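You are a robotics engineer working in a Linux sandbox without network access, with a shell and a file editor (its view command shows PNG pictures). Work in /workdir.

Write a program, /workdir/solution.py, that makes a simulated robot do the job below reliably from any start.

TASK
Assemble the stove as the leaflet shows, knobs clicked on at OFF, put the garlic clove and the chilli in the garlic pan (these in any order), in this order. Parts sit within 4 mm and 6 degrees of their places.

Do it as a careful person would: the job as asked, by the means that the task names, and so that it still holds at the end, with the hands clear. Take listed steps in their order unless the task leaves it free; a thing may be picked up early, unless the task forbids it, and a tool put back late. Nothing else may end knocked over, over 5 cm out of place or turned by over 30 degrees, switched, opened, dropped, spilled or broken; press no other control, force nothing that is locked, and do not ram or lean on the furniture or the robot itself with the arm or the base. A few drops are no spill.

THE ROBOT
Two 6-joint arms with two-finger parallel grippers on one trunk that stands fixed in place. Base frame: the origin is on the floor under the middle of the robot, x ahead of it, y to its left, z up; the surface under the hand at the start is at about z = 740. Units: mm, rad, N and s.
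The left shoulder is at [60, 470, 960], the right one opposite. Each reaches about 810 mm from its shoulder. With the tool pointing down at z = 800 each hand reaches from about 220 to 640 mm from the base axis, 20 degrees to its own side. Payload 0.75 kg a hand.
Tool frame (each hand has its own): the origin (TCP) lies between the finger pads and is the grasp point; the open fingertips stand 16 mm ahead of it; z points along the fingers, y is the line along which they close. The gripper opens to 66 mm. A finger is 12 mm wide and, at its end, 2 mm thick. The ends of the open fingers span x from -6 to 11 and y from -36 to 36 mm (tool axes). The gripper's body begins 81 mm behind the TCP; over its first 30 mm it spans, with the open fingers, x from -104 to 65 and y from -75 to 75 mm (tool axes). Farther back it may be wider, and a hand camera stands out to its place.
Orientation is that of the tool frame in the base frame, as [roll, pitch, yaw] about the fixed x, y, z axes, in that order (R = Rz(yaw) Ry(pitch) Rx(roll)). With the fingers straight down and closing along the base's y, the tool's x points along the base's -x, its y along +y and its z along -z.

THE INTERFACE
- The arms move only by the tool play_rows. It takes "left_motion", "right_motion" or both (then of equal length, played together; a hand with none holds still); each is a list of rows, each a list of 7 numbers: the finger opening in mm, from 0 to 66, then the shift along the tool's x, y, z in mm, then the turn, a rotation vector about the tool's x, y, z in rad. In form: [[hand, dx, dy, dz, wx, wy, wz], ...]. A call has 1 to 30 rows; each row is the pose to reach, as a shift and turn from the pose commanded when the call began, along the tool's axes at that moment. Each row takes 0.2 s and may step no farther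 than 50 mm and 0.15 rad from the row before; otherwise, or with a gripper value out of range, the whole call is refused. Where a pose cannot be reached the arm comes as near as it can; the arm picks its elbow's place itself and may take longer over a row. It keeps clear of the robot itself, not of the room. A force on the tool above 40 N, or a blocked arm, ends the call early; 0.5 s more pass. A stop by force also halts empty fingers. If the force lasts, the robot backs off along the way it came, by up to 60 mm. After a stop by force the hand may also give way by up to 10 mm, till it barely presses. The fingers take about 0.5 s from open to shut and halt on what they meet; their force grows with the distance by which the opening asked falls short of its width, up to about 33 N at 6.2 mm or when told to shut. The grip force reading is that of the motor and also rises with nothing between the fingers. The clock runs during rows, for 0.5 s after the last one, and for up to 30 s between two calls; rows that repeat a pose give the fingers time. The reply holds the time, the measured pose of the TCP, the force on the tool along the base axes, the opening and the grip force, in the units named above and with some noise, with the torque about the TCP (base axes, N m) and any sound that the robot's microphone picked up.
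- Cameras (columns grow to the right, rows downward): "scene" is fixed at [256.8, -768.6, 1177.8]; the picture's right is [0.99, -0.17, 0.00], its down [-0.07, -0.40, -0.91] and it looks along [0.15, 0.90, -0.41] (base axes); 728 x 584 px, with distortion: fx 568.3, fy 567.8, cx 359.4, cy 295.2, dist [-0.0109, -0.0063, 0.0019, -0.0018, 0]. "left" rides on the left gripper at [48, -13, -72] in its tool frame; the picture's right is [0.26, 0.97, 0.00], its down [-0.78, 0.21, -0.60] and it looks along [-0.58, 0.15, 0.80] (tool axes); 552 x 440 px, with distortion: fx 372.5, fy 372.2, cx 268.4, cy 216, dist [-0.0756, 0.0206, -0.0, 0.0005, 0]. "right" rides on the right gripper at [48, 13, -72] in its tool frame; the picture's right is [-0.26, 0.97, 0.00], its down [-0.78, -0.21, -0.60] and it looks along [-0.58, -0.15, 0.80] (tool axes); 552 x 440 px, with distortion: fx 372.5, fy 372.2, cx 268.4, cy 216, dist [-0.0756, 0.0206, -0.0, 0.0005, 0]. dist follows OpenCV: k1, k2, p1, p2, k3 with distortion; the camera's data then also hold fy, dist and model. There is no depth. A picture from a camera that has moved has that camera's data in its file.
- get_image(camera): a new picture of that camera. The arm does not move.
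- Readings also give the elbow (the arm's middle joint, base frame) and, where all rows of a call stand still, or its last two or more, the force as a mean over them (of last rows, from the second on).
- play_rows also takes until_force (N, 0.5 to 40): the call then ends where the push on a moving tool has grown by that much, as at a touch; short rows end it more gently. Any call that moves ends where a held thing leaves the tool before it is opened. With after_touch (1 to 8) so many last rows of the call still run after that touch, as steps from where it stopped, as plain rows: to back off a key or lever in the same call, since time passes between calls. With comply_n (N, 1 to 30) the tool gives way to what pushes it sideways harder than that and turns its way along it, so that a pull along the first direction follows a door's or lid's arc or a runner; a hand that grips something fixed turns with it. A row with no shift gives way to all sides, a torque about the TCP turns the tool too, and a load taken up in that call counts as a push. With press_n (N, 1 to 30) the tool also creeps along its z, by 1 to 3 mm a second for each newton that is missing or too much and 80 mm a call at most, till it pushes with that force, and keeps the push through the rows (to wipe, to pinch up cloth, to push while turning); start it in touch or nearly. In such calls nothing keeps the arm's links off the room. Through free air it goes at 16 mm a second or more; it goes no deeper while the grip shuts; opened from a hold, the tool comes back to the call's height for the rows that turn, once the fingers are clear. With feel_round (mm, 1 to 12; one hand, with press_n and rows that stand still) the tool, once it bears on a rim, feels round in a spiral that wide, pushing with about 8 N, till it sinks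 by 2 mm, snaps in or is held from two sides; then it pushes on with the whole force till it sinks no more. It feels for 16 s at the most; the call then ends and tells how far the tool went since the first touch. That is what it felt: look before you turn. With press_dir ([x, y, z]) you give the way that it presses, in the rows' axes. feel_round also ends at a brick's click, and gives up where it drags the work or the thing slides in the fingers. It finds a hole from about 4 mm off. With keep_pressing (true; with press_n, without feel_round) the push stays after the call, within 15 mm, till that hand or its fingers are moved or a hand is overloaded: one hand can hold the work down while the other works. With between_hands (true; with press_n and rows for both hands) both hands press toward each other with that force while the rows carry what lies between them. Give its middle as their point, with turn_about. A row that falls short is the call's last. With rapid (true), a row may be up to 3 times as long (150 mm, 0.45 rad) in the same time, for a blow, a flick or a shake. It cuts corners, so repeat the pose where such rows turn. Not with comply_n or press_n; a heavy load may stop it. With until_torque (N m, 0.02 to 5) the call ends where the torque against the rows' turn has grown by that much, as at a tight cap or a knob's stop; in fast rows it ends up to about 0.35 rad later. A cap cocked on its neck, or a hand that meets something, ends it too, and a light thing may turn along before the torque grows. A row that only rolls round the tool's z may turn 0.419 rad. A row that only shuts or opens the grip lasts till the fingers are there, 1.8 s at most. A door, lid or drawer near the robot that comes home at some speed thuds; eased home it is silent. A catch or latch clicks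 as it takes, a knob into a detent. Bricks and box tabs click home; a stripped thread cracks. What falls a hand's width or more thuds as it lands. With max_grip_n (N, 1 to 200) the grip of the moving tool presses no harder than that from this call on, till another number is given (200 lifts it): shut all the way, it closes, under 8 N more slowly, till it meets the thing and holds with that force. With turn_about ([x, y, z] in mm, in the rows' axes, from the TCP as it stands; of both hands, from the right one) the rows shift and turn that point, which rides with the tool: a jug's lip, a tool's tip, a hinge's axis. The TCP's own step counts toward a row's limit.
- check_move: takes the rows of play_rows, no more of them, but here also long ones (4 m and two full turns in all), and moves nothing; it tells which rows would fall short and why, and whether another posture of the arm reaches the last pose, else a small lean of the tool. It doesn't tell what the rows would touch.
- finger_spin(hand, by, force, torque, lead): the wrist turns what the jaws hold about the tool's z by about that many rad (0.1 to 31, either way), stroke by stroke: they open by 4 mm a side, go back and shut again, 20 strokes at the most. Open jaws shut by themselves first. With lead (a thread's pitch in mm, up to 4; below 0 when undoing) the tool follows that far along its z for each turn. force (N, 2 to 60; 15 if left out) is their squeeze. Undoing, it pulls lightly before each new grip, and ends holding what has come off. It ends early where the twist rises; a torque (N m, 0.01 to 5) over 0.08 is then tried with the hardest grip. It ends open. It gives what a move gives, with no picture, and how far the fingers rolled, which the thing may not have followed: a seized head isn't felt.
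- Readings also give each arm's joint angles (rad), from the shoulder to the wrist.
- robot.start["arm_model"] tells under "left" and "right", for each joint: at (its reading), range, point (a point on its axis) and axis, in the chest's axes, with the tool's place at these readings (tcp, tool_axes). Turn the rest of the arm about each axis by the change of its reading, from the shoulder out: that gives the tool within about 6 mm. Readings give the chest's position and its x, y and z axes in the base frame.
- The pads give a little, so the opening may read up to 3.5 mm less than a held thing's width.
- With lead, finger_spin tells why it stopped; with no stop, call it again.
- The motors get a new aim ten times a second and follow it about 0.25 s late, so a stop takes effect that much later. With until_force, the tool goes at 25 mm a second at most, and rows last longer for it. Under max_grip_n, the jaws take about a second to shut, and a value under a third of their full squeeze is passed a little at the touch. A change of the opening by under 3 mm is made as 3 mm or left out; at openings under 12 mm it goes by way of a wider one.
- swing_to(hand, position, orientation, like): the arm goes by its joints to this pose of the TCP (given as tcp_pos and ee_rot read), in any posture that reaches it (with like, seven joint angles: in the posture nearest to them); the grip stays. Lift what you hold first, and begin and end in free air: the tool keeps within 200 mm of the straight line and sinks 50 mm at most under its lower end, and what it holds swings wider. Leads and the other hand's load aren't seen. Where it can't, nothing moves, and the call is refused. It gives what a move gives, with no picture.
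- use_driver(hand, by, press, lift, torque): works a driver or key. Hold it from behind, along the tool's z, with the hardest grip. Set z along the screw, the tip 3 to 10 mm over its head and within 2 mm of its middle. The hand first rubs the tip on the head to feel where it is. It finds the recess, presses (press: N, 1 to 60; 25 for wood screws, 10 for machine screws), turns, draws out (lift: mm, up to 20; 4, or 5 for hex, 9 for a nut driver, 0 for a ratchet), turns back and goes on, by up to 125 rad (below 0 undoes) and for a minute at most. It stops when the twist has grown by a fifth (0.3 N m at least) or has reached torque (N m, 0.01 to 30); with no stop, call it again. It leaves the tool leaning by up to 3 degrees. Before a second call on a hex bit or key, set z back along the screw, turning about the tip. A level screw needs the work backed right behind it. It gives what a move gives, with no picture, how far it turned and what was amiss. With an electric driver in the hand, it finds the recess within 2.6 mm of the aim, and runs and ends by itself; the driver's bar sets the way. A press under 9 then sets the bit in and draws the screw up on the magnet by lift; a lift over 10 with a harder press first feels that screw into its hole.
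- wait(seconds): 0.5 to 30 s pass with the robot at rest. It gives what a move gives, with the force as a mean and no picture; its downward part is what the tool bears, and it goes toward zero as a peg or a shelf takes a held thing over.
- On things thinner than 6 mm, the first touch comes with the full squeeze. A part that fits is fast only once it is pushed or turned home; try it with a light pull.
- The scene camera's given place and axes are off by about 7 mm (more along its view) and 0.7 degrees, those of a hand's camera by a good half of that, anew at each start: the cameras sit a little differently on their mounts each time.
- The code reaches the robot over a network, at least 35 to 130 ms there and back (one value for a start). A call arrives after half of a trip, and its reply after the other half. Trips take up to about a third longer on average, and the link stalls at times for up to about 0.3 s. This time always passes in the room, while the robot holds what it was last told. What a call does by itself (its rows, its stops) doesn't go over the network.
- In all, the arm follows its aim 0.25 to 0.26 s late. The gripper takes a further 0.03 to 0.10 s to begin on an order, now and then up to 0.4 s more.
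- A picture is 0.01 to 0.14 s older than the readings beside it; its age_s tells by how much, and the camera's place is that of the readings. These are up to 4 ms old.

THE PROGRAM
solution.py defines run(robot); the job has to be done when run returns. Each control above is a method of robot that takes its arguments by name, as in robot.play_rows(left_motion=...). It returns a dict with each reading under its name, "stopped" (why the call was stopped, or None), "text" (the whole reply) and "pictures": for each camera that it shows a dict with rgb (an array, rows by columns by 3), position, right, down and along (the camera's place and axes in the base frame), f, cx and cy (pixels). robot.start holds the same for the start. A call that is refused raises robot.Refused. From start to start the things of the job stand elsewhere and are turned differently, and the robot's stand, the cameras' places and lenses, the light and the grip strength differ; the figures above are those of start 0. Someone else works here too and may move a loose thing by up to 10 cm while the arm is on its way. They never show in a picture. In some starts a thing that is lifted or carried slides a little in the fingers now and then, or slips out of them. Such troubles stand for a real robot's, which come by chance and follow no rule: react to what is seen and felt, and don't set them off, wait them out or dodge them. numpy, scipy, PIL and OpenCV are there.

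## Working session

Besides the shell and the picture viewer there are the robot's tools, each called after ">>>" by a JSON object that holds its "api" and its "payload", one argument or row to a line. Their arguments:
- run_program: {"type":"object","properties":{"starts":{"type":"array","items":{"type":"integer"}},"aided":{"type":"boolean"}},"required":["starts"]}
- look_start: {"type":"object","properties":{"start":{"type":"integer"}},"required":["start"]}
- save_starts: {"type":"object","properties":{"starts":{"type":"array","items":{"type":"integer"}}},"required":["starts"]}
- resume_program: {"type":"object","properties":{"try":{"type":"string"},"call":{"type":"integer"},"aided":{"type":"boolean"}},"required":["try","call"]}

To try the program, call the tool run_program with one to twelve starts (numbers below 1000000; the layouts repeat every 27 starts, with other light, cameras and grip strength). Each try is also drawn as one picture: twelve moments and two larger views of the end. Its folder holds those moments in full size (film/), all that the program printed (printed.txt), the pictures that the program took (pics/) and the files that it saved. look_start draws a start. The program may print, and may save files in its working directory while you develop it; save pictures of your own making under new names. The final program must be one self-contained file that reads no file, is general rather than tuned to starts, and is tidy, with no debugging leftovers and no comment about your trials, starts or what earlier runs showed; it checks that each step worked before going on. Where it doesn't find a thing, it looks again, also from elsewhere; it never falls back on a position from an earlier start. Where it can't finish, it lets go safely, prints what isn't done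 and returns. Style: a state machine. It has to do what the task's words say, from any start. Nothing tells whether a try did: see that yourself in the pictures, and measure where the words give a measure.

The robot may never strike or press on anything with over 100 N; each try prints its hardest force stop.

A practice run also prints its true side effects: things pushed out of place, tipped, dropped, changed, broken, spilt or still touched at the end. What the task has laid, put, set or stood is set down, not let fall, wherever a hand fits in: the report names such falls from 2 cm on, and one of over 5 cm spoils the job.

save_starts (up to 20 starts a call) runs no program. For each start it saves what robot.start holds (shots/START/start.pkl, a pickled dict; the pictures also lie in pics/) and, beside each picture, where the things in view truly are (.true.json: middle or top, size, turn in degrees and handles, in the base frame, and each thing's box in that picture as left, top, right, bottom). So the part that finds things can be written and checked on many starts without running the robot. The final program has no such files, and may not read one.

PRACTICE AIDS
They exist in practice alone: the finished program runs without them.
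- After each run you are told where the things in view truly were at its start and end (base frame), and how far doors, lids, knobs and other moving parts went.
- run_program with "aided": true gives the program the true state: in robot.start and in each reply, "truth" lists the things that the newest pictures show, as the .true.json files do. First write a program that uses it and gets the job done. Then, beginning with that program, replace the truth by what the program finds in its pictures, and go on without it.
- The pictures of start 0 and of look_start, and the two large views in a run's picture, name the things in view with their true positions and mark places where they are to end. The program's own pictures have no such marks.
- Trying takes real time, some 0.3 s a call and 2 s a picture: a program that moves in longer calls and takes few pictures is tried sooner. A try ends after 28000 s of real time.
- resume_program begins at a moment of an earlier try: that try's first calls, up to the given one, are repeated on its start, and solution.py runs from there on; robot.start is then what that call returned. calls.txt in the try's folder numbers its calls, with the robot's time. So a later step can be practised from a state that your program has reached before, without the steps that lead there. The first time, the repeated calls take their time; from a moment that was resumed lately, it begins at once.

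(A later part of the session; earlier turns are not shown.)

View /tmp/a.png

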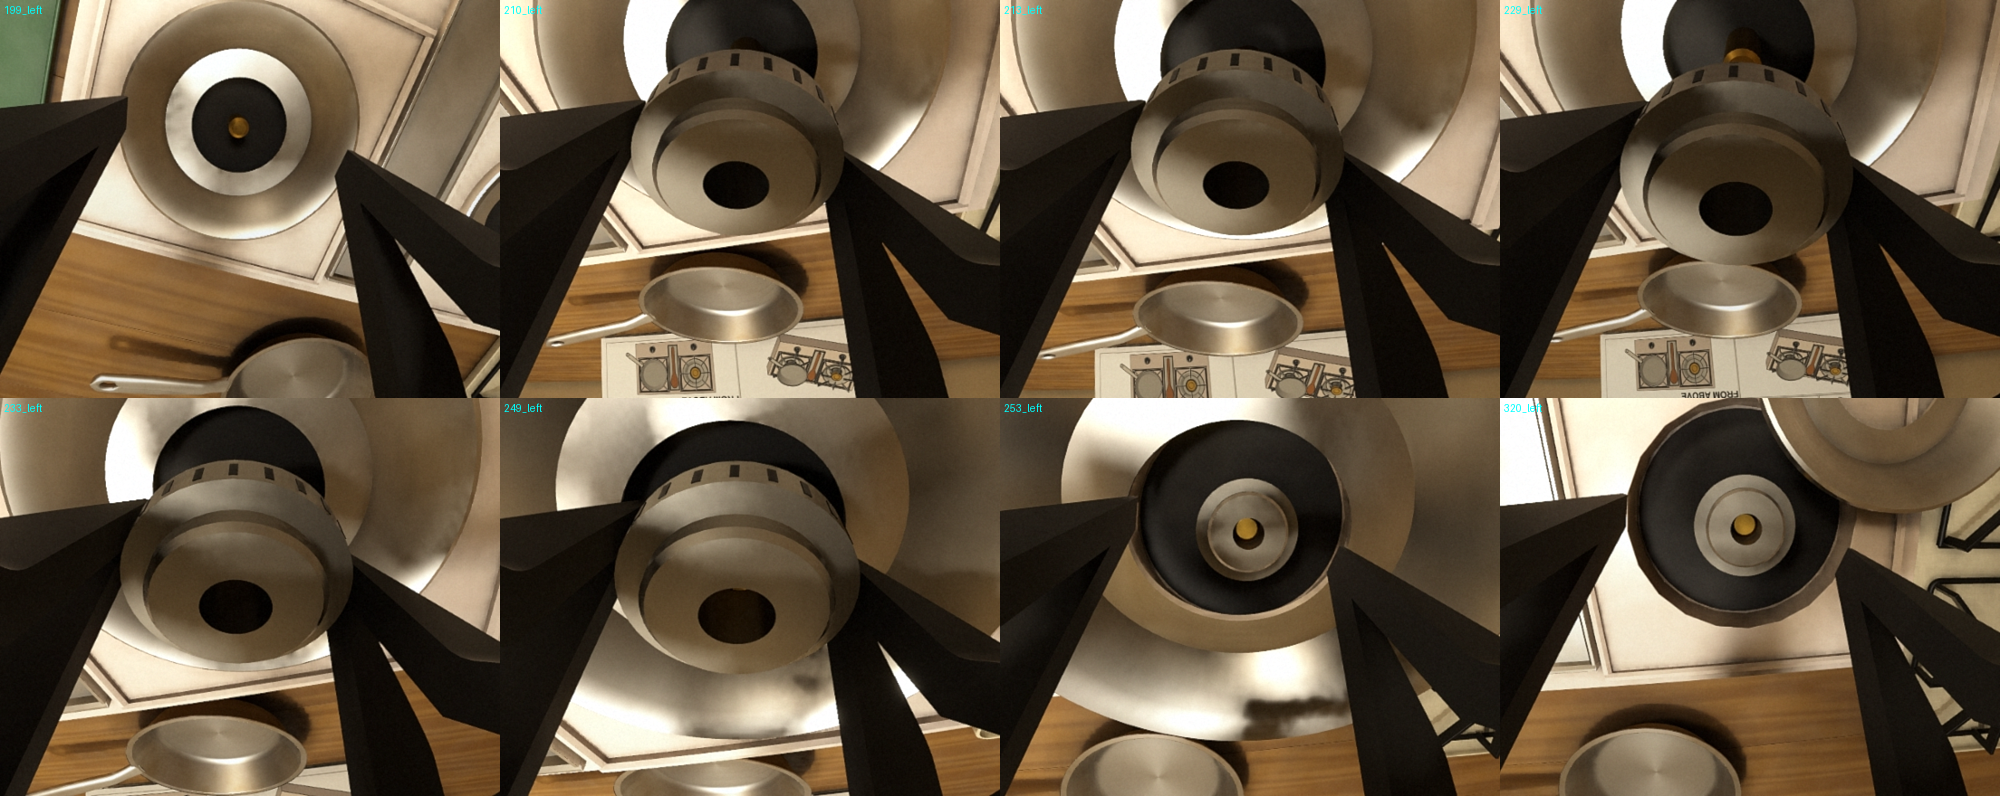

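```bash
cd /workdir && cat src/i_job.py
```

```text
# ---------------------------------------------------------------- the job

class State(enum.Enum):
    (CALIBRATE, SURVEY, PLAN, SEEK, APPROACH, GRASP, CARRY, SET_DOWN, CLICK, RELEASE, CHECK, CENTRE, RECOVER, REVIEW,
     FINISH) = range(15)


class Stopped(Exception):
    """A move in free air was cut short."""


SURVEY_SPOTS = {"right": [(-110, -370), (-110, -520), (30, -530), (30, -380), (170, -380), (170, -530)],
                "left": [(0, 380), (200, 380), (240, -80), (260, 0)]}
TRAY_KINDS = (BOWL, LARGE_HEAD, SMALL_HEAD, LARGE_CAP, SMALL_CAP, KNOB, SPOON, GARLIC, CHILLI)
HUNTING_GROUND = box_points(np.arange(-160, 330, 160), np.arange(-720, 600, 160), [TABLE_Z])
CERTAIN, SURE, LIKELY = 0.76, 0.7, 0.6
HOVER, DROOP = 24.0, 35.0
CLICK_FORCES, CLICK_DEPTHS = (25, 30), (14, 28, 45)
MOST_TRIES, MOST_STOPS = 12, 20


class Job:
    """The state machine: each state is a method that returns the next state."""

    def __init__(self, robot):
        self.robot = robot
        self.arms = [Arm(robot, "left"), Arm(robot, "right")]
        self.scene = Scene()
        self.steps = leaflet()
        self.arm = self.step = self.move = self.held = self.source = None
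        self.surveys = self.stops = self.setbacks = 0

    def run(self):
        state = State.CALIBRATE
        while state:
            try:
                state = getattr(self, state.name.lower())()
            except (Stopped, self.robot.Refused):
                state = State.RECOVER if state not in (State.CALIBRATE, State.FINISH) else None
            except Exception as fault:
                print(f"Fault in {state.name}: {fault!r}")
                state = State.FINISH if state is not State.FINISH else None
        undone = [step.name for step in self.steps if not step.done]
        print("Not done: " + "; ".join(undone) if undone else "All done.")

    # ---- moving and looking

    def park(self):
        arm = self.arm
        if arm:
            home = arm.calibration.foot @ upright(330, -arm.mirror * 430, 950) @ DOWN
            self.travel(arm, home)
            self.arm = None

    def travel(self, arm, goal):
        """Brings the arm to the goal, the other one being out of the way."""
        if self.arm is not arm:
            self.park()
            self.arm = arm
        arm.synchronise()
        arm.drift = np.eye(4)
        load = self.load() if self.held is not None else None
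        if not arm.follow(route(arm, self.scene, goal, load, 22 + 12 * self.setbacks)):
            raise Stopped

    def load(self):
        self.step.thing.pose = self.arm.pose @ self.held
        return self.step.thing

    def look(self, corrected=True):
        """A view from the working arm, whose own pose may be corrected by the stove where that shows."""
        arm = self.arm
        view = arm.view(arm.picture(), arm.joints)
        if self.held is not None:
            self.load()
        near = np.linalg.norm(LETTERING.points - view.pose[:3, 3], axis=1) < 190
        match = self.bare(view).locate(STOVE + LETTERING[near], (0.8, 0.8, 0.6, 0.003, 0.003, 0.003), (6, 4, 2.5, 2))
        if corrected and match.visible.sum() > 25 and match.found > 0.75:
            arm.drift = match.pose @ inverse(view.pose) @ arm.drift
            view.pose = match.pose
        return view

    def bare(self, view):
        """The view without the things that lie on the stove or above it."""
        return view.without(hull for thing in self.scene.things if thing.pose[2, 3] > TRAY_Z + 25
                            for hull in thing.hulls())

    def relocate(self):
        """Looks whether the stove has been shifted; if so the frame follows it, and True is given."""
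        views = [self.look_at((x, y, TOP_Z), 260, swing, self.arms[:1], False)
                 for x, y, swing in ((-80, -160, 0.0), (-80, 170, 0.0), (80, -170, 0.6), (80, 170, 0.6))]
        match = fit([self.bare(view) for view in views if view], STOVE, np.eye(4), (8, 8, 1e-3, 1e-5, 1e-5, 0.03),
                    (30, 18, 10, 5, 2.5))
        if match.found < 0.65 or np.abs(apply(match.pose, OUTLINE.points) - OUTLINE.points).max() < 1.5:
            return False
        back = inverse(match.pose)
        for arm in self.arms:
            arm.calibration.start_from(back @ arm.calibration.origin)
        self.scene.to_base = self.scene.to_base @ match.pose
        for thing in self.scene.things:
            if thing.pose[2, 3] < TRAY_Z + 25 or thing is self.step.thing:
                thing.pose = back @ thing.pose
        return True

    def look_at(self, target, distance, swing=0.0, arms=None, corrected=True, exposed=False):
        """A view of the target from whichever arm can take it, or None."""
        for arm in arms or sorted(self.arms, key=lambda arm: np.linalg.norm(arm.shoulder - target)):
            pose = viewpoint(arm, self.scene, np.array(target, float), distance, swing, exposed=exposed)
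            if pose is not None:
                arm.opening = OPEN
                self.travel(arm, pose)
                return self.look(corrected)
        return None

    def note_things(self, view, kinds, centre, radius):
        """Adds to the scene what the view shows of these kinds, standing on the table or on the stove."""
        for kind in kinds:
            for level in kind.levels:
                for thing in kind.candidates(view, (centre[0], centre[1], level), radius):
                    if thing.merit > LIKELY and abs(self.scene.floor(thing.pose[:3, 3]) - level) < 15:
                        self.scene.add(thing)

    def missing(self):
        """The kinds of which fewer things are known than the job needs."""
        kinds = [step.kind for step in self.steps]
        known = [thing.kind.name for thing in self.scene.things if thing.headed]
        return [kind for kind in dict.fromkeys(kinds) if known.count(kind.name) < kinds.count(kind)]

    def guesses(self, view, centre, radius):
        """What in the view may be the step's thing, in any of its guises; the best first."""
        things = [thing for guise in self.step.kind.guises for thing in guise.candidates(view, centre, radius)]
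        return sorted((thing for thing in things if thing.merit > 0.55 and self.scene.admits(thing)),
                      key=Thing.rank, reverse=True)

    def examine(self, guess):
        """The thing that close looks from three sides show where it was guessed to be, or None."""
        centre, sights, things = np.r_[guess.middle()[:2], guess.bottom()], {}, []
        for swing in (0.0, 1.1, -1.1):
            view = self.look_at(guess.focus(), 190 + guess.kind.radius / 2, swing, exposed=True)
            if view:
                sights[view] = self.guesses(view, centre, 25) + [guess]
                guess = guess if guess.headed else max(sights[view], key=Thing.rank)
        for view, guesses in sights.items():
            for guise in self.step.kind.guises:
                things += [guise.confirm(each.pose, view, list(sights))
                           for each in [each for each in guesses if each.kind is guise][:2]]
        return max((thing for thing in things if thing.merit > CERTAIN and thing.headed and self.scene.admits(thing)),
                   key=Thing.rank, default=None)

    def verdict(self):
        """Marks the step as done if its thing sits right; otherwise gives the state that comes next for it."""
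        step, offset = self.step, (self.step.thing.pose - self.step.places[0].pose)[:3, 3]
        step.done = step.misfit(step.thing) < 1 and step.places[0].clicks == step.clicked
        near = step.kind.rim and np.hypot(*offset[:2]) < 17 and offset[2] < 15 and not step.done
        step.nudges += bool(near)
        return State.CENTRE if near and (step.kind is BOWL or step.nudges % 5) else State.PLAN

    def track(self, view, thing, tilt=0.01):
        """The thing as this view shows it near its known pose, or None."""
        kind, tilt = thing.kind, max(tilt, thing.kind.sway / 3)
        spread = (2.5, 2.5, 1.5, tilt, tilt, min(0.1, 3 / kind.radius) if kind.period else 1e-4)
        sights = [kind.near(view, thing.pose, thing.pose, spread, 40)]
        if (sights[0].merit < 0.85 or not sights[0].headed) and lean(thing.pose) < 0.15:
            sights += kind.candidates(view, thing.pose[:3, 3], 25)
        best = max(sights, key=Thing.rank)
        return best if best.merit > LIKELY and best.headed else None

    def inspect(self, step):
        """Measures where the step's thing lies, from two sides unless it is plainly right; tells whether it showed."""
        thing, kind, views = step.thing, step.kind, []
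        tilt = 0.01 if kind.period else 0.04
        for swing in (0.0, 0.9, -0.9, 1.8):
            view = self.look_at(thing.focus(), 190 + kind.radius / 2, swing, self.arms)
            sight = view and self.track(view, thing, tilt)
            if sight:
                views = [view] + views * bool(np.linalg.norm((sight.pose - thing.pose)[:3, 3]) < 8)
                thing.pose = (kind.refine(views, sight.pose, (2, 2, 2, tilt, tilt, 0.03)) if views[1:] else sight).pose
                if len(views) == 2 or step.misfit(thing) < 0.7:
                    break
        return bool(views)

    # ---- handling

    def sight_load(self):
        """Measures how the thing lies in the fingers, if it shows there."""
        view, kind, tool = self.look(), self.step.thing.kind, self.arm.pose
        pose, spread = tool @ self.held, (2.5, 1, 2, 0.012, 0.05, 0.015)
        if kind.hang:
            spread = (2, 1.5, 2.5, 0.04, 0.06, 0.04)
            droops = np.arange(0, kind.hang - slope_of(self.move.grasp) + 0.5, 0.07)
            pose = max((kind.near(view, tool, tool @ self.move.drooping(self.held, droop), spread, 10)
                        for droop in droops), key=Thing.rank).pose
        sight = kind.near(view, tool, pose, spread)
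        if sight.merit > (LIKELY if kind.hang else SURE):
            self.held = inverse(tool) @ sight.pose

    def holding(self):
        return self.arm.opening == 0 and self.arm.width > max(0.8, self.step.thing.kind.width - 8)

    def resting(self):
        """The held thing's pose in the tool frame once its place bears it; one that hangs is levelled by that."""
        return self.move.drooping(self.held, 0.0) if self.step.kind.hang else self.held

    def over_goal(self, height):
        """The tool's pose that far over its last one; a hanging thing is kept with its heel over the heel's place."""
        move, heel, offset = self.move, self.step.kind.heel, np.array([0.0, 0.0, height])
        if heel:
            heel = move.across * heel[0] + [0, 0, heel[1]]
            droop = max(0.0, min(height / np.linalg.norm(move.pivot - heel), move.droop(self.held)))
            offset[:2] = (move.goal[:3, :3] @ (apply(rocked(heel, move.across, droop), move.pivot) - move.pivot))[:2]
        return moved(move.goal, offset) @ inverse(self.resting())

    def height(self):
        return (self.arm.pose @ self.resting())[2, 3] - self.move.goal[2, 3]

    def bring(self, height, tolerance=None):
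        """Moves the held thing to this height over its goal; gives the height at which it then is."""
        arm, tool = self.arm, self.over_goal(height)
        if not (arm.settle(tool, tolerance, self.held[:3, 3]) if tolerance else arm.move(tool, 5.0, free=False)):
            raise Stopped
        return self.height()

    def push(self, force, **options):
        """Presses straight down with the force; gives the height over the goal that the thing comes to."""
        arm = self.arm
        down = arm.pose[:3, :3].T @ [0, 0, -1]
        arm.play([arm.command] * 10, press_n=force, press_dir=down.tolist(), max_grip_n=200, **options)
        height = self.height()
        arm.synchronise()
        return height

    def astray(self, height):
        """Whether the held thing has stopped above or beside its seat, or a round one is tilted in the fingers."""
        if height > 3.5 or np.hypot(*(self.load().pose - self.move.goal)[:2, 3]) > 7:
            return True
        if self.step.kind.period:
            return False
        self.sight_load()
        return lean(self.load().pose) > 0.055

    def let_go(self, opening, overlap=0.0):
        """Opens the fingers and draws them clear; they go on opening while one of them lies under the thing."""
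        arm = self.arm
        arm.synchronise()
        arm.grip(opening)
        self.held, start = None, arm.pose
        for back in np.arange(3, overlap + 1, 3):
            arm.opening = opening + 2 * back
            arm.move(start @ shift(z=-back), free=False)
        if not arm.move(start @ shift(z=-BACK), 9.0):
            raise Stopped

    def try_again(self):
        """Carries the held thing to its goal anew or, if that keeps failing, back to where it was taken."""
        self.setbacks += 1
        if self.setbacks == 3:
            self.move.place, self.move.goal = Place(self.source, tolerance=np.inf), self.source
            self.step.reviewed = False
        return State.CARRY if self.setbacks < 6 else State.FINISH

    # ---- the states

    def calibrate(self):
        """Finds the stove and fits both arms' errors to pictures of it."""
        left, right = self.arms
        shots = {arm: [(self.robot.start["pictures"][arm.side], arm.joints)] for arm in self.arms}
        for arm in self.arms:
            arm.synchronise()
        right.move(shift(330, -330, 1000) @ DOWN)
        for count, (x, y) in enumerate(itertools.product((400, 300, 520), (150, 330))):
            left.move(aimed(left, np.array([x, y, TOP_Z]), 320, 0.4, -0.2))
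            shots[left].append((left.picture(), left.joints))
            stove = find_stove([left.view(*shot) for shot in shots[left]]) if count else None
            if stove is not None:
                break
        else:
            return State.FINISH
        self.scene.to_base = stove
        for arm in self.arms:
            arm.calibration.start_from(inverse(self.scene.to_base))
            for (x, y), distance, swing, pitch in CALIBRATION_VIEWS[arm.side]:
                pose = viewpoint(arm, self.scene, np.array([x, y, TOP_Z]), distance, swing, pitch)
                if pose is not None:
                    self.travel(arm, pose)
                    shots[arm].append((arm.picture(), arm.joints))
            if calibrate(arm, shots[arm]) < 4:
                return State.FINISH
            self.scene.to_base = inverse(arm.calibration.foot)
        return State.SURVEY

    def survey(self):
        """Looks over the table round the stove for the things that are missing, each time from other places."""
        swing, scale = (0.0, 0.5, -0.5, 0.9)[self.surveys % 4], 1 + 0.12 * (self.surveys % 3)
        self.surveys += 1
        wanted = self.missing()
        for arm in self.arms[::-1]:
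            kinds = [kind for kind in wanted if (kind in TRAY_KINDS) == (arm.side == "right") or self.surveys > 2]
            for x, y in SURVEY_SPOTS[arm.side] if kinds else ():
                view = self.look_at((x * scale, y * scale, TRAY_Z), 280 * scale, swing, [arm])
                if view:
                    self.note_things(view, kinds, (x * scale, y * scale), 190)
        return State.SURVEY if self.missing() and self.surveys < 3 else State.PLAN

    def plan(self):
        """Chooses the thing, the arm and the grasp for the first step that isn't done."""
        step = self.step = next((step for step in self.steps if not step.done), None)
        if step is None or not step.reviewed:
            return State.REVIEW
        step.tries += 1
        if step.tries > MOST_TRIES:
            return State.FINISH
        wanted = sum(other.kind is step.kind and not other.done for other in self.steps)
        free = [thing for thing in self.scene.things if thing.kind is step.kind and thing.step is None]
        choice = [step.thing] if step.thing else sorted(free, key=Thing.rank)[-wanted:]
        if not choice:
            return State.SURVEY
        moves = {thing: plan(self.arms, self.scene, step, thing) for thing in choice if thing.headed}
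        step.thing = min(choice, key=lambda thing: moves[thing].cost if moves.get(thing) else np.inf)
        step.thing.step, self.move = step, moves.get(step.thing)
        return State.APPROACH if self.move else State.SEEK

    def seek(self):
        """Looks for the step's thing, whichever way it lies: round its last place first, then farther and farther."""
        step, lost = self.step, self.step.thing
        self.scene.things.remove(lost)
        last, refuted = lost.middle(), []
        grid = sorted(HUNTING_GROUND, key=lambda spot: np.linalg.norm((spot - last)[:2]))
        for count, spot in enumerate([last] * 3 + grid[:14] + [last] * 2):
            view = self.look_at((spot[0], spot[1], self.scene.floor(spot)), 260 + step.kind.radius / 2,
                                (0, 1.1, -1.1, 0.5, -0.5)[(count + step.tries - 1) % 5])
            levels = {*step.kind.levels, step.places[0].pose[2, 3]} if view else ()
            guesses = [guess for level in levels for guess in self.guesses(view, (spot[0], spot[1], level), 130)]
            for guess in sorted(guesses, key=Thing.rank, reverse=True)[:3]:
                if all(np.linalg.norm(guess.focus() - other.focus()) > 25 for other in refuted):
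                    refuted.append(guess)
                    thing = self.examine(guess)
                    if thing:
                        step.thing, thing.step = thing, step
                        self.scene.things.append(thing)
                        step.confirmed = np.linalg.norm(thing.middle() - last) < 4
                        return self.verdict()
        return State.FINISH

    def approach(self):
        """Brings the open fingers before the thing and looks whether it is still there."""
        step, arm, thing = self.step, self.move.arm, self.step.thing
        step.picks.append((arm, thing.pose @ self.move.pick))
        arm.opening = thing.kind.opening(self.move.twist)
        self.travel(arm, thing.pose @ self.move.pick @ shift(z=-BACK))
        sight = self.track(self.look(), thing) or step.confirmed and thing
        step.confirmed = False
        if not sight:
            return State.SEEK
        change = apply(sight.pose, thing.kind.corners) - apply(thing.pose, thing.kind.corners)
        thing.pose = sight.pose
        return State.GRASP if np.linalg.norm(change, axis=1).max() < 14 else State.PLAN

    def grasp(self):
        arm, thing, place = self.arm, self.step.thing, self.move.place
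        tool, gape = thing.pose @ self.move.pick, arm.opening
        if not (arm.settle(tool @ shift(z=-24), 1.5) and arm.move(tool, 6.0, free=False)):
            raise Stopped
        if np.linalg.norm(arm.pose[:3, 3] - tool[:3, 3]) > 1.2:
            arm.move(tool, 6.0, free=False)
        before = arm.pose
        arm.grip(0, thing.kind.force)
        thing.pose = thing.pose @ turn(z=self.move.twist)
        if not self.holding() or arm.width > thing.kind.width + 6:
            self.let_go(gape)
            return State.PLAN
        self.held = inverse(before if thing.kind.hang else arm.pose) @ thing.pose
        self.held[1, 3] = inverse(self.move.grasp)[1, 3]
        self.source, self.setbacks, arm.heard = thing.pose, 0, ""
        if abs(thing.pose[2, 3] - TRAY_Z) < 3 and lean(thing.pose) < 0.05:
            self.scene.vacated.append(thing.pose[:3, 3])
        on_spindle = place.clicks and np.linalg.norm(thing.pose[:3, 3] - place.pose[:3, 3]) < 6
        return State.CLICK if on_spindle else State.CARRY

    def carry(self):
        arm = self.arm
        if not arm.move(moved(arm.pose, (0, 0, 20)), 5.0):
            raise Stopped
        if self.step.kind.hang:
            self.held = self.move.drooping(self.held, self.step.kind.hang - slope_of(self.move.grasp))
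        self.travel(arm, self.over_goal(self.move.place.entry + HOVER + DROOP * bool(self.step.kind.hang)))
        self.sight_load()
        return State.SET_DOWN if self.holding() else State.RECOVER

    def set_down(self):
        """Lines the thing up over its place and lowers it till it is borne."""
        place = self.move.place
        for height in np.arange(self.height() - 18, place.entry + 15, -18):
            self.bring(height, 2.5)
        self.bring(place.entry + 7, 1.5)
        if place.exact:
            self.sight_load()
        self.bring(place.entry + 4, 0.7 if place.exact else 1.5)
        if place.gap is not None:
            self.bring(place.gap + 3)
            self.bring(place.gap)
            return State.RELEASE
        for aim in np.r_[np.arange(place.entry - 2, 2, -4), 0, -3, -6, -9]:
            height = self.bring(aim)
            if height - aim > (3.5 if aim > 0 else 2.2):
                break
        if place.entry and self.astray(height) and self.astray(self.push(10, feel_round=4)):
            return self.try_again()
        return State.CLICK if place.clicks else State.RELEASE

    def click(self):
        """Turns the knob to OFF if need be, and presses it harder and harder till it is heard to snap on."""
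        arm = self.arm
        if abs(wrap(heading(self.load().pose) - heading(self.move.goal))) > 0.05:
            self.bring(self.height())
        for force in CLICK_FORCES:
            if "snap" not in arm.heard:
                self.push(force)
        for depth in CLICK_DEPTHS:
            if "snap" not in arm.heard and arm.in_step:
                arm.move(moved(arm.pose, (0, 0, -depth)), 1.6, free=False)
                arm.play([arm.joints - arm.sag(arm.joints)])
        self.step.clicked |= "snap" in arm.heard
        return State.RELEASE

    def release(self):
        thing, pose = self.step.thing, self.arm.pose @ self.resting()
        thing.pose = pose if thing.kind.waist else self.move.place.seated(pose)
        self.let_go(thing.kind.gape, self.move.place.overlap)
        self.setbacks = 0
        if thing.kind.waist:
            return State.SEEK
        return State.CHECK if self.move.place in self.step.places else State.PLAN

    def check(self):
        """Looks whether the thing sits in its place."""
        if not self.inspect(self.step):
            return State.SEEK
        return State.CHECK if self.step.misfit(self.step.thing) >= 1 and self.relocate() else self.verdict()

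    def centre(self):
        """Presses a drip bowl home with the fingertips, or pushes the pan home with the pad of an open finger."""
        step, arm = self.step, self.arms[0]
        step.tries += 1
        planner, opening = (pan_push, PUSH_GAPE) if step.kind is PAN else (bowl_press, 0.0)
        push = planner(arm, self.scene, step.thing, step.places[0].pose)
        if push is None or step.tries > MOST_TRIES:
            return State.PLAN
        (start, end, way), arm.opening = push, opening
        self.travel(arm, start @ shift(z=-BACK))
        if not arm.settle(start @ shift(z=-18), 1.0):
            raise Stopped
        arm.move(start, 5.0, free=False)
        extra = 0.0
        for _ in range(4):
            arm.move(moved(end, extra * way), 2.0, free=False)
            lack = (apply(end, TIPS_Z * UP) - apply(arm.pose, TIPS_Z * UP)) @ way
            extra = min(extra + lack, 6.0)
            if lack < 0.5:
                break
        arm.synchronise()
        arm.move(moved(arm.pose, -4 * way), free=False)
        arm.move(arm.pose @ shift(z=-BACK), 9.0)
        step.thing.pose = step.places[0].pose.copy()
        return State.CHECK

    def recover(self):
        """After a stop: a thing still held is carried anew, a lost one is sought."""
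        self.stops += 1
        if self.stops > MOST_STOPS:
            return State.FINISH
        if self.held is not None and self.holding():
            return self.try_again()
        lost = self.held is not None and self.load()
        self.setbacks = 0 if lost else min(self.setbacks + 1, 3)
        self.let_go(lost.kind.gape if lost else self.arm.opening)
        if not lost:
            self.relocate()
        return State.SEEK if lost else State.PLAN

    def review(self):
        """Looks again at the open parts that the coming step covers; a part that has shifted is done anew.

        All open parts are looked at when that step has failed, when the stove is complete and at the end.
        """
        coming, done = self.step, [step for step in self.steps if step.done]
        for count, step in enumerate(done):
            due = not coming or coming.tries or coming.covers(step) or done[-1].kind is PAN
            if due and not any(later.covers(step) for later in done[count:]):
                self.step, step.thing.pose = step, step.places[0].seated(step.thing.pose)
                if not self.inspect(step) or step.misfit(step.thing) > 1.25:
                    step.done, step.tries = False, step.tries + 1
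                    return State.CHECK if step.tries <= MOST_TRIES else State.FINISH
        if coming:
            coming.reviewed = True
        return State.PLAN if coming else State.FINISH

    def finish(self):
        """Lowers a thing still held till it touches, lets go and takes the hand away."""
        if self.held is not None:
            drop = TABLE_Z - self.load().pose[2, 3]
            self.arm.move(moved(self.arm.pose, (0, 0, drop)), 5.0, free=False, until_force=8)
            self.let_go(self.step.thing.kind.gape)
        self.park()
        return None


def run(robot):
    Job(robot).run()
```

```bash
cd /workdir && cat src/h_plan.py
```

```text
# ---------------------------------------------------------------- the leaflet's steps, and who carries what

class Place:
    """Where a part is set down. It engages from the height entry on; it is let go at the height gap, or in touch.

    The overlap is how far a finger then lies under it.
    """

    def __init__(self, pose, entry=0.0, gap=None, overlap=0.0, clicks=False, tolerance=2.8, angle=0.075):
        self.pose, self.entry, self.gap, self.overlap, self.clicks = pose, entry, gap, overlap, clicks
        self.tolerance, self.angle, self.exact = tolerance, angle, tolerance < 10

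    def equals(self, kind):
        """All poses of such a part that count as this one."""
        period = kind.period or ROUND[1]
        return [self.pose @ turn(z=yaw) for yaw in np.arange(0, 2 * np.pi - 0.01, period)]

    def seated(self, pose):
        """The pose of a thing that has come to rest here from about this one."""
        return upright(*pose[:2, 3], self.pose[2, 3], heading(pose))

    def misfit(self, thing):
        """How far the thing's foot, or the middle of its length, is off, as a share of what is allowed."""
        twist = wrap(heading(thing.pose) - heading(self.pose), thing.kind.period) if thing.kind.period else 0.0
        offsets = apply(thing.pose - self.pose, [(0, 0, 0), (thing.kind.focus[0], 0, 0)])
        return max(np.hypot(*offsets.T[:2]).max() / self.tolerance, np.hypot(twist, lean(thing.pose)) / self.angle,
                   abs(offsets[0, 2]) / (3.2 if self.exact else self.tolerance))


class Step:
    """One part to be brought to one of its places, if need be by way of a depot that both arms reach."""

    def __init__(self, name, kind, places, depots=()):
        self.name, self.kind, self.places, self.depots = name, kind, places, depots
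        self.thing, self.tries, self.nudges, self.picks = None, 0, 0, []
        self.done = self.confirmed = self.clicked = self.reviewed = False

    def covers(self, other):
        here, there = self.places[0].pose[:3, 3], other.places[0].pose[:3, 3]
        return np.hypot(*(here - there)[:2]) < 5 and self.kind.radius > other.kind.radius

    def misfit(self, thing):
        """The thing's misfit at the nearest place; what is allowed grows a little with each nudge that it needed."""
        return min(place.misfit(thing) for place in self.places) / min(1 + 0.05 * self.nudges, 1.35)


def loose(x, y, z, yaws=(0.0,), gap=None):
    return [Place(upright(x, y, z, yaw), gap=gap, tolerance=14.0, angle=np.inf) for yaw in yaws]


def leaflet():
    """The steps in their order."""
    def burner(side, z, yaw=0.0):
        return upright(BURNER_X, side * SIDE_Y, z, yaw)

    sides = {LARGE: "large", SMALL: "small"}
    panel = loose(*PANEL)
    steps = [Step(f"drip bowl in the {name} well", BOWL, [Place(burner(side, BOWL_Z), 26, 13.5, 12, tolerance=3.3)],
                  loose(-32, -197, FRAME_Z)) for side, name in sides.items()]
    steps += [Step(f"{kind.name} on its jet", kind, [Place(burner(side, HEAD_Z), TOP_Z - HEAD_Z, tolerance=6.0)], panel)
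              for side, kind in ((LARGE, LARGE_HEAD), (SMALL, SMALL_HEAD))]
    steps += [Step(f"{kind.name} on its head", kind, [Place(burner(side, CAP_Z), 7, tolerance=4.0, angle=0.11)], panel)
              for side, kind in ((LARGE, LARGE_CAP), (SMALL, SMALL_CAP))]
    steps += [Step(f"pan support over the {name} burner", SUPPORT, [Place(burner(side, TOP_Z), 6, tolerance=3.3)])
              for side, name in sides.items()]
    steps += [Step(f"knob on the {name} burner's spindle", KNOB,
                   [Place(upright(SPINDLE_X, side * SIDE_Y, TOP_Z + 1), 10, clicks=True, tolerance=4.0)],
                   loose(-102, -200, TOP_Z, ROUND)) for side, name in sides.items()]
    steps.append(Step("spoon in its rest", SPOON, [Place(upright(0, 0, TOP_Z + 1), 7)],
                      loose(-30, -178, GRATE_Z, [1.3])))
    steps.append(Step("pan on the small burner", PAN,
                      [Place(burner(SMALL, GRATE_Z, np.radians(-125)), 30, 0.5, tolerance=2.3)],
                      loose(BURNER_X, -SIDE_Y, GRATE_Z, ROUND)))
    steps += [Step(f"{kind.name} in the pan", kind,
                   [Place(burner(SMALL, GRATE_Z + 3, yaw) @ shift(0, aside), gap=4.0, tolerance=22.0, angle=np.inf)
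                    for yaw in ROUND for aside in (-20, 20)], loose(-120, -185, TOP_Z, ROUND, gap=1.0))
              for kind in (GARLIC, CHILLI)]
    return steps


BACK, PUSH_GAPE = 45.0, 34.0
AWKWARD = 2.2
TWISTS = (0.0, 0.45, -0.45, 0.9, -0.9, 1.25, -1.25)


class Move:
    """An arm, its grasp in the thing's frame, and the place and pose that it brings the thing to.

    Fingers that come at the thing askew turn it by the twist as they close.
    """

    def __init__(self, cost, arm, grasp, place, goal, twist=0.0):
        self.cost, self.arm, self.grasp, self.place, self.goal = cost, arm, grasp, place, goal
        self.twist, self.pick = twist, turn(z=twist) @ grasp
        self.pivot = apply(grasp, (0, 0, 5))
        self.across = unit(self.pivot * [-1, -1, 0])

    def droop(self, held):
        """By how much a thing that is held so has sunk on the side away from the pinch."""
        return np.arcsin((self.grasp @ held)[:3, 2] @ self.across)

    def drooping(self, held, droop):
        """The held pose after the thing has rocked on the pads to this droop."""
        return held @ rocked(self.pivot, self.across, droop - self.droop(held))


def effort(arm, scene, thing, pose, tool, twist=0.0):
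    """How awkward this tool pose is, with the thing at that pose; infinite if the arm can't take it."""
    tools = [tool, tool @ shift(z=-BACK)]
    postures = np.array([arm.joints_for(each) for each in (tool, tools[-1], moved(tool, (0, 0, 60)))])
    if not all(within_limits(joints) for joints in postures) or np.ptp(postures[:, 5]) > 2:
        return np.inf
    there = Thing(thing.kind, pose)
    body = min(scene.room(tools, HAND_BODY, thing), there.distance(apply(tool, HAND_BODY)).min())
    way_in = [tool @ shift(z=-back) for back in (0, 7, 14, 25, BACK)]
    graze = -scene.room(way_in, fingers(thing.kind.opening(twist)), thing, True)
    if body < 7 or graze > 5:
        return np.inf
    margin = np.minimum(postures - JOINT_LOW, JOINT_HIGH - postures).min()
    return (lean(tool @ DOWN) + 0.06 / (margin + 0.06) + 0.08 * np.abs(postures[0, [3, 5]]).sum() + 8 / body
            + (graze > 0) * (2 + graze))


def drawback(arm, kind, grasp):
    """What speaks against a grasp wherever it is used: a long lever, much droop or a poor view of the thing."""
    if kind.hang:
        return 3 * max(0, 0.5 - slope_of(grasp)) + 0.04 * max(0, 84 - (grasp @ arm.calibration.mount)[2, 3])
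    return 0.01 * np.linalg.norm(grasp[:2, 3]) * (kind is SPOON)


def repetition(arm, tool, tried):
    """What speaks against a tool pose that is like those (arm, pose) pairs that have been tried before."""
    return 0.4 * sum(other is arm and np.abs(tool - pose)[:3, :3].max() < 0.25 for other, pose in tried)


def best_move(arm, scene, thing, start, places, tried=(), twist=0.0):
    """The least awkward way for this arm to bring the thing from start to one of the places, or None."""
    start = start @ turn(z=twist)
    picks = sorted((effort(arm, scene, thing, start, start @ grasp, twist) + drawback(arm, thing.kind, grasp)
                    + repetition(arm, start @ grasp, tried), k) for k, grasp in enumerate(thing.kind.grasps))
    goals = [(place, goal) for place in places for goal in place.equals(thing.kind)
             if scene.room([goal], thing.kind.corners + [0, 0, 4], thing) > 0 or len(places) == 1]
    best = None
    for rank, (cost, k) in enumerate(picks):
        if cost == np.inf or best and (cost > best.cost - 0.2 or rank * len(goals) > 250):
            break
        grasp = thing.kind.grasps[k]
        posture, slant = arm.joints_for(start @ grasp), max(0, lean(grasp @ DOWN) - 0.2) * (not thing.kind.hang)
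        for place, goal in goals:
            last = moved(goal, (0, 0, place.gap or 0))
            total = (cost + effort(arm, scene, thing, last, last @ grasp)
                     + 0.12 * np.abs(arm.joints_for(goal @ grasp) - posture)[3:].sum() + 3 * slant * place.exact)
            if total < (best.cost if best else np.inf):
                best = Move(total, arm, grasp, place, goal, twist)
    return best


def righting(arm, scene, thing, spots, tried):
    """The move by which this arm best turns a toppled thing toward upright and sets it on a spot, or None."""
    kind, options, best = thing.kind, [], None
    for tilt in np.arange(-np.pi, np.pi, 0.1):
        picks = []
        for way in ROUND:
            tool = thing.pose @ upright(0, 0, kind.waist, way) @ pinch((0, 0, 0), 8, tilt)
            short = max(0, thing.bottom() + 0.5 - apply(tool, fingers(kind.gape))[:, 2].min()) / max(-tool[2, 2], 1e-3)
            if short < 8 and tool[2, 2] < -0.55:
                tool = tool @ shift(z=-short)
                picks.append((effort(arm, scene, thing, thing.pose, tool) + repetition(arm, tool, tried)
                              + 2 * slope_of(tool) + 0.05 * short, inverse(thing.pose) @ tool))
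        if not picks:
            continue
        cost, grasp = min(picks, key=lambda pick: pick[0])
        for slant in np.arange(-1.4, 1.45, 0.1):
            pose = turn(y=slant) @ DOWN @ inverse(grasp)
            pose[:3, 3] -= np.r_[apply(pose, (0, 0, kind.waist))[:2], apply(pose, kind.corners)[:, 2].min()]
            options.append((cost + 2.5 * lean(pose) + 3 * (lean(pose) > kind.tipping), abs(slant), grasp, pose))
    for cost, slant, grasp, pose in sorted(options, key=lambda option: option[0] + option[1]):
        if cost + slant + 0.3 >= (best.cost if best else np.inf):
            break
        for spot, yaw in itertools.product(spots, ROUND[::2]):
            goal = upright(*spot, yaw) @ pose
            may_roll_off = spot[2] == TOP_Z and lean(pose) > kind.tipping
            total = cost + effort(arm, scene, thing, goal, goal @ grasp) + may_roll_off
            if total < (best.cost if best else np.inf):
                best = Move(total, arm, grasp, Place(goal, tolerance=np.inf), goal)
    return best


def pan_push(arm, scene, pan, goal):
    """The first and last tool pose and the direction of a push toward the goal, on rim or handle; or None."""
    twist = wrap(heading(pan.pose) - heading(goal))
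    offset = apply(inverse(goal), pan.pose[:3, 3])[:2]
    bearing = np.arctan2(offset[1], offset[0])
    touches = [(apply(turn(z=way), PAN.rim), way) for way in bearing + np.array([0, -0.4, 0.4]) if abs(wrap(way)) > 0.3]
    if abs(twist) * PAN.focus[0] > np.hypot(*offset):
        touches = [(HANDLE_SIDE * [1, np.sign(twist), 1], np.sign(twist) * np.pi / 2)] if abs(twist) < 0.4 else []
    for spot, way in touches:
        outward, pushes = turn(z=way)[:3, 0], []
        for grasp in pinches(spot - outward * PUSH_GAPE / 2, spot[2] - 4, (way - np.pi / 2, way + np.pi / 2), TILTS):
            start = moved(goal @ grasp, apply(pan.pose, spot + 4 * outward) - apply(goal, spot))
            pushes.append((effort(arm, scene, pan, pan.pose, start), start, goal @ grasp))
        cost, start, end = min(pushes, key=lambda push: push[0])
        if cost < np.inf:
            return start, end, -goal[:3, :3] @ outward
    return None


def bowl_press(arm, scene, bowl, goal):
    """The same for a press with shut fingers on that side of a drip bowl's rim which rides up on the well's edge."""
    half = (bowl.pose - goal)[:3, 3] * [0.5, 0.5, 0]
    bearing, back = np.arctan2(half[1], half[0]), half + (7 + 2.8 * np.linalg.norm(half)) * UP
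    spot = apply(upright(*goal[:3, 3], bearing), BOWL.rim) + half
    cost, end = min(((effort(arm, scene, bowl, bowl.pose, moved(tool, back)), tool)
                     for tool in pinches(spot, spot[2], bearing + ROUND[::4], TILTS)), key=lambda press: press[0])
    return (moved(end, back), end, -UP) if cost < np.inf else None


def cheapest(moves):
    return min(filter(None, moves), key=lambda move: move.cost, default=None)


def plan(arms, scene, step, thing):
    """The next move for the step, or None: straight to its place, to a depot or clearing from which the left arm
    goes on, or, for a light thing that is hemmed in, to any clearing."""
    def move_to(places):
        return cheapest(best_move(arm, scene, thing, thing.pose, places, step.picks, twist) for arm in arms)

    def by_way_of(depot):
        move = move_to([depot])
        onward = move and best_move(arms[0], scene, thing, depot.pose, step.places)
        if onward:
            move.cost = max(move.cost, onward.cost) + 0.8
        return onward and move

    kind, spots = thing.kind, scene.clearings(thing)
    if kind.waist:
        return cheapest(righting(arm, scene, thing, spots[:4], step.picks) for arm in arms)
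    yaws = ROUND[::2] if kind.period else [0.0]
    clearings = [place for spot in spots for place in loose(*spot, yaws, 1.0 if kind.light else None)
                 if place.misfit(thing) > 1 and kind.radius < 35]
    for twist in TWISTS if kind.light else TWISTS[:1]:
        best = move_to(step.places)
        for depots, bound in ((step.depots, AWKWARD), (clearings, 1.5 * AWKWARD)):
            if not best or best.cost > bound:
                best = cheapest([best] + [by_way_of(depot) for depot in depots if not best or depot.misfit(thing) > 1])
        best = best or kind.light and move_to(clearings)
        if best:
            return best
    return None
```

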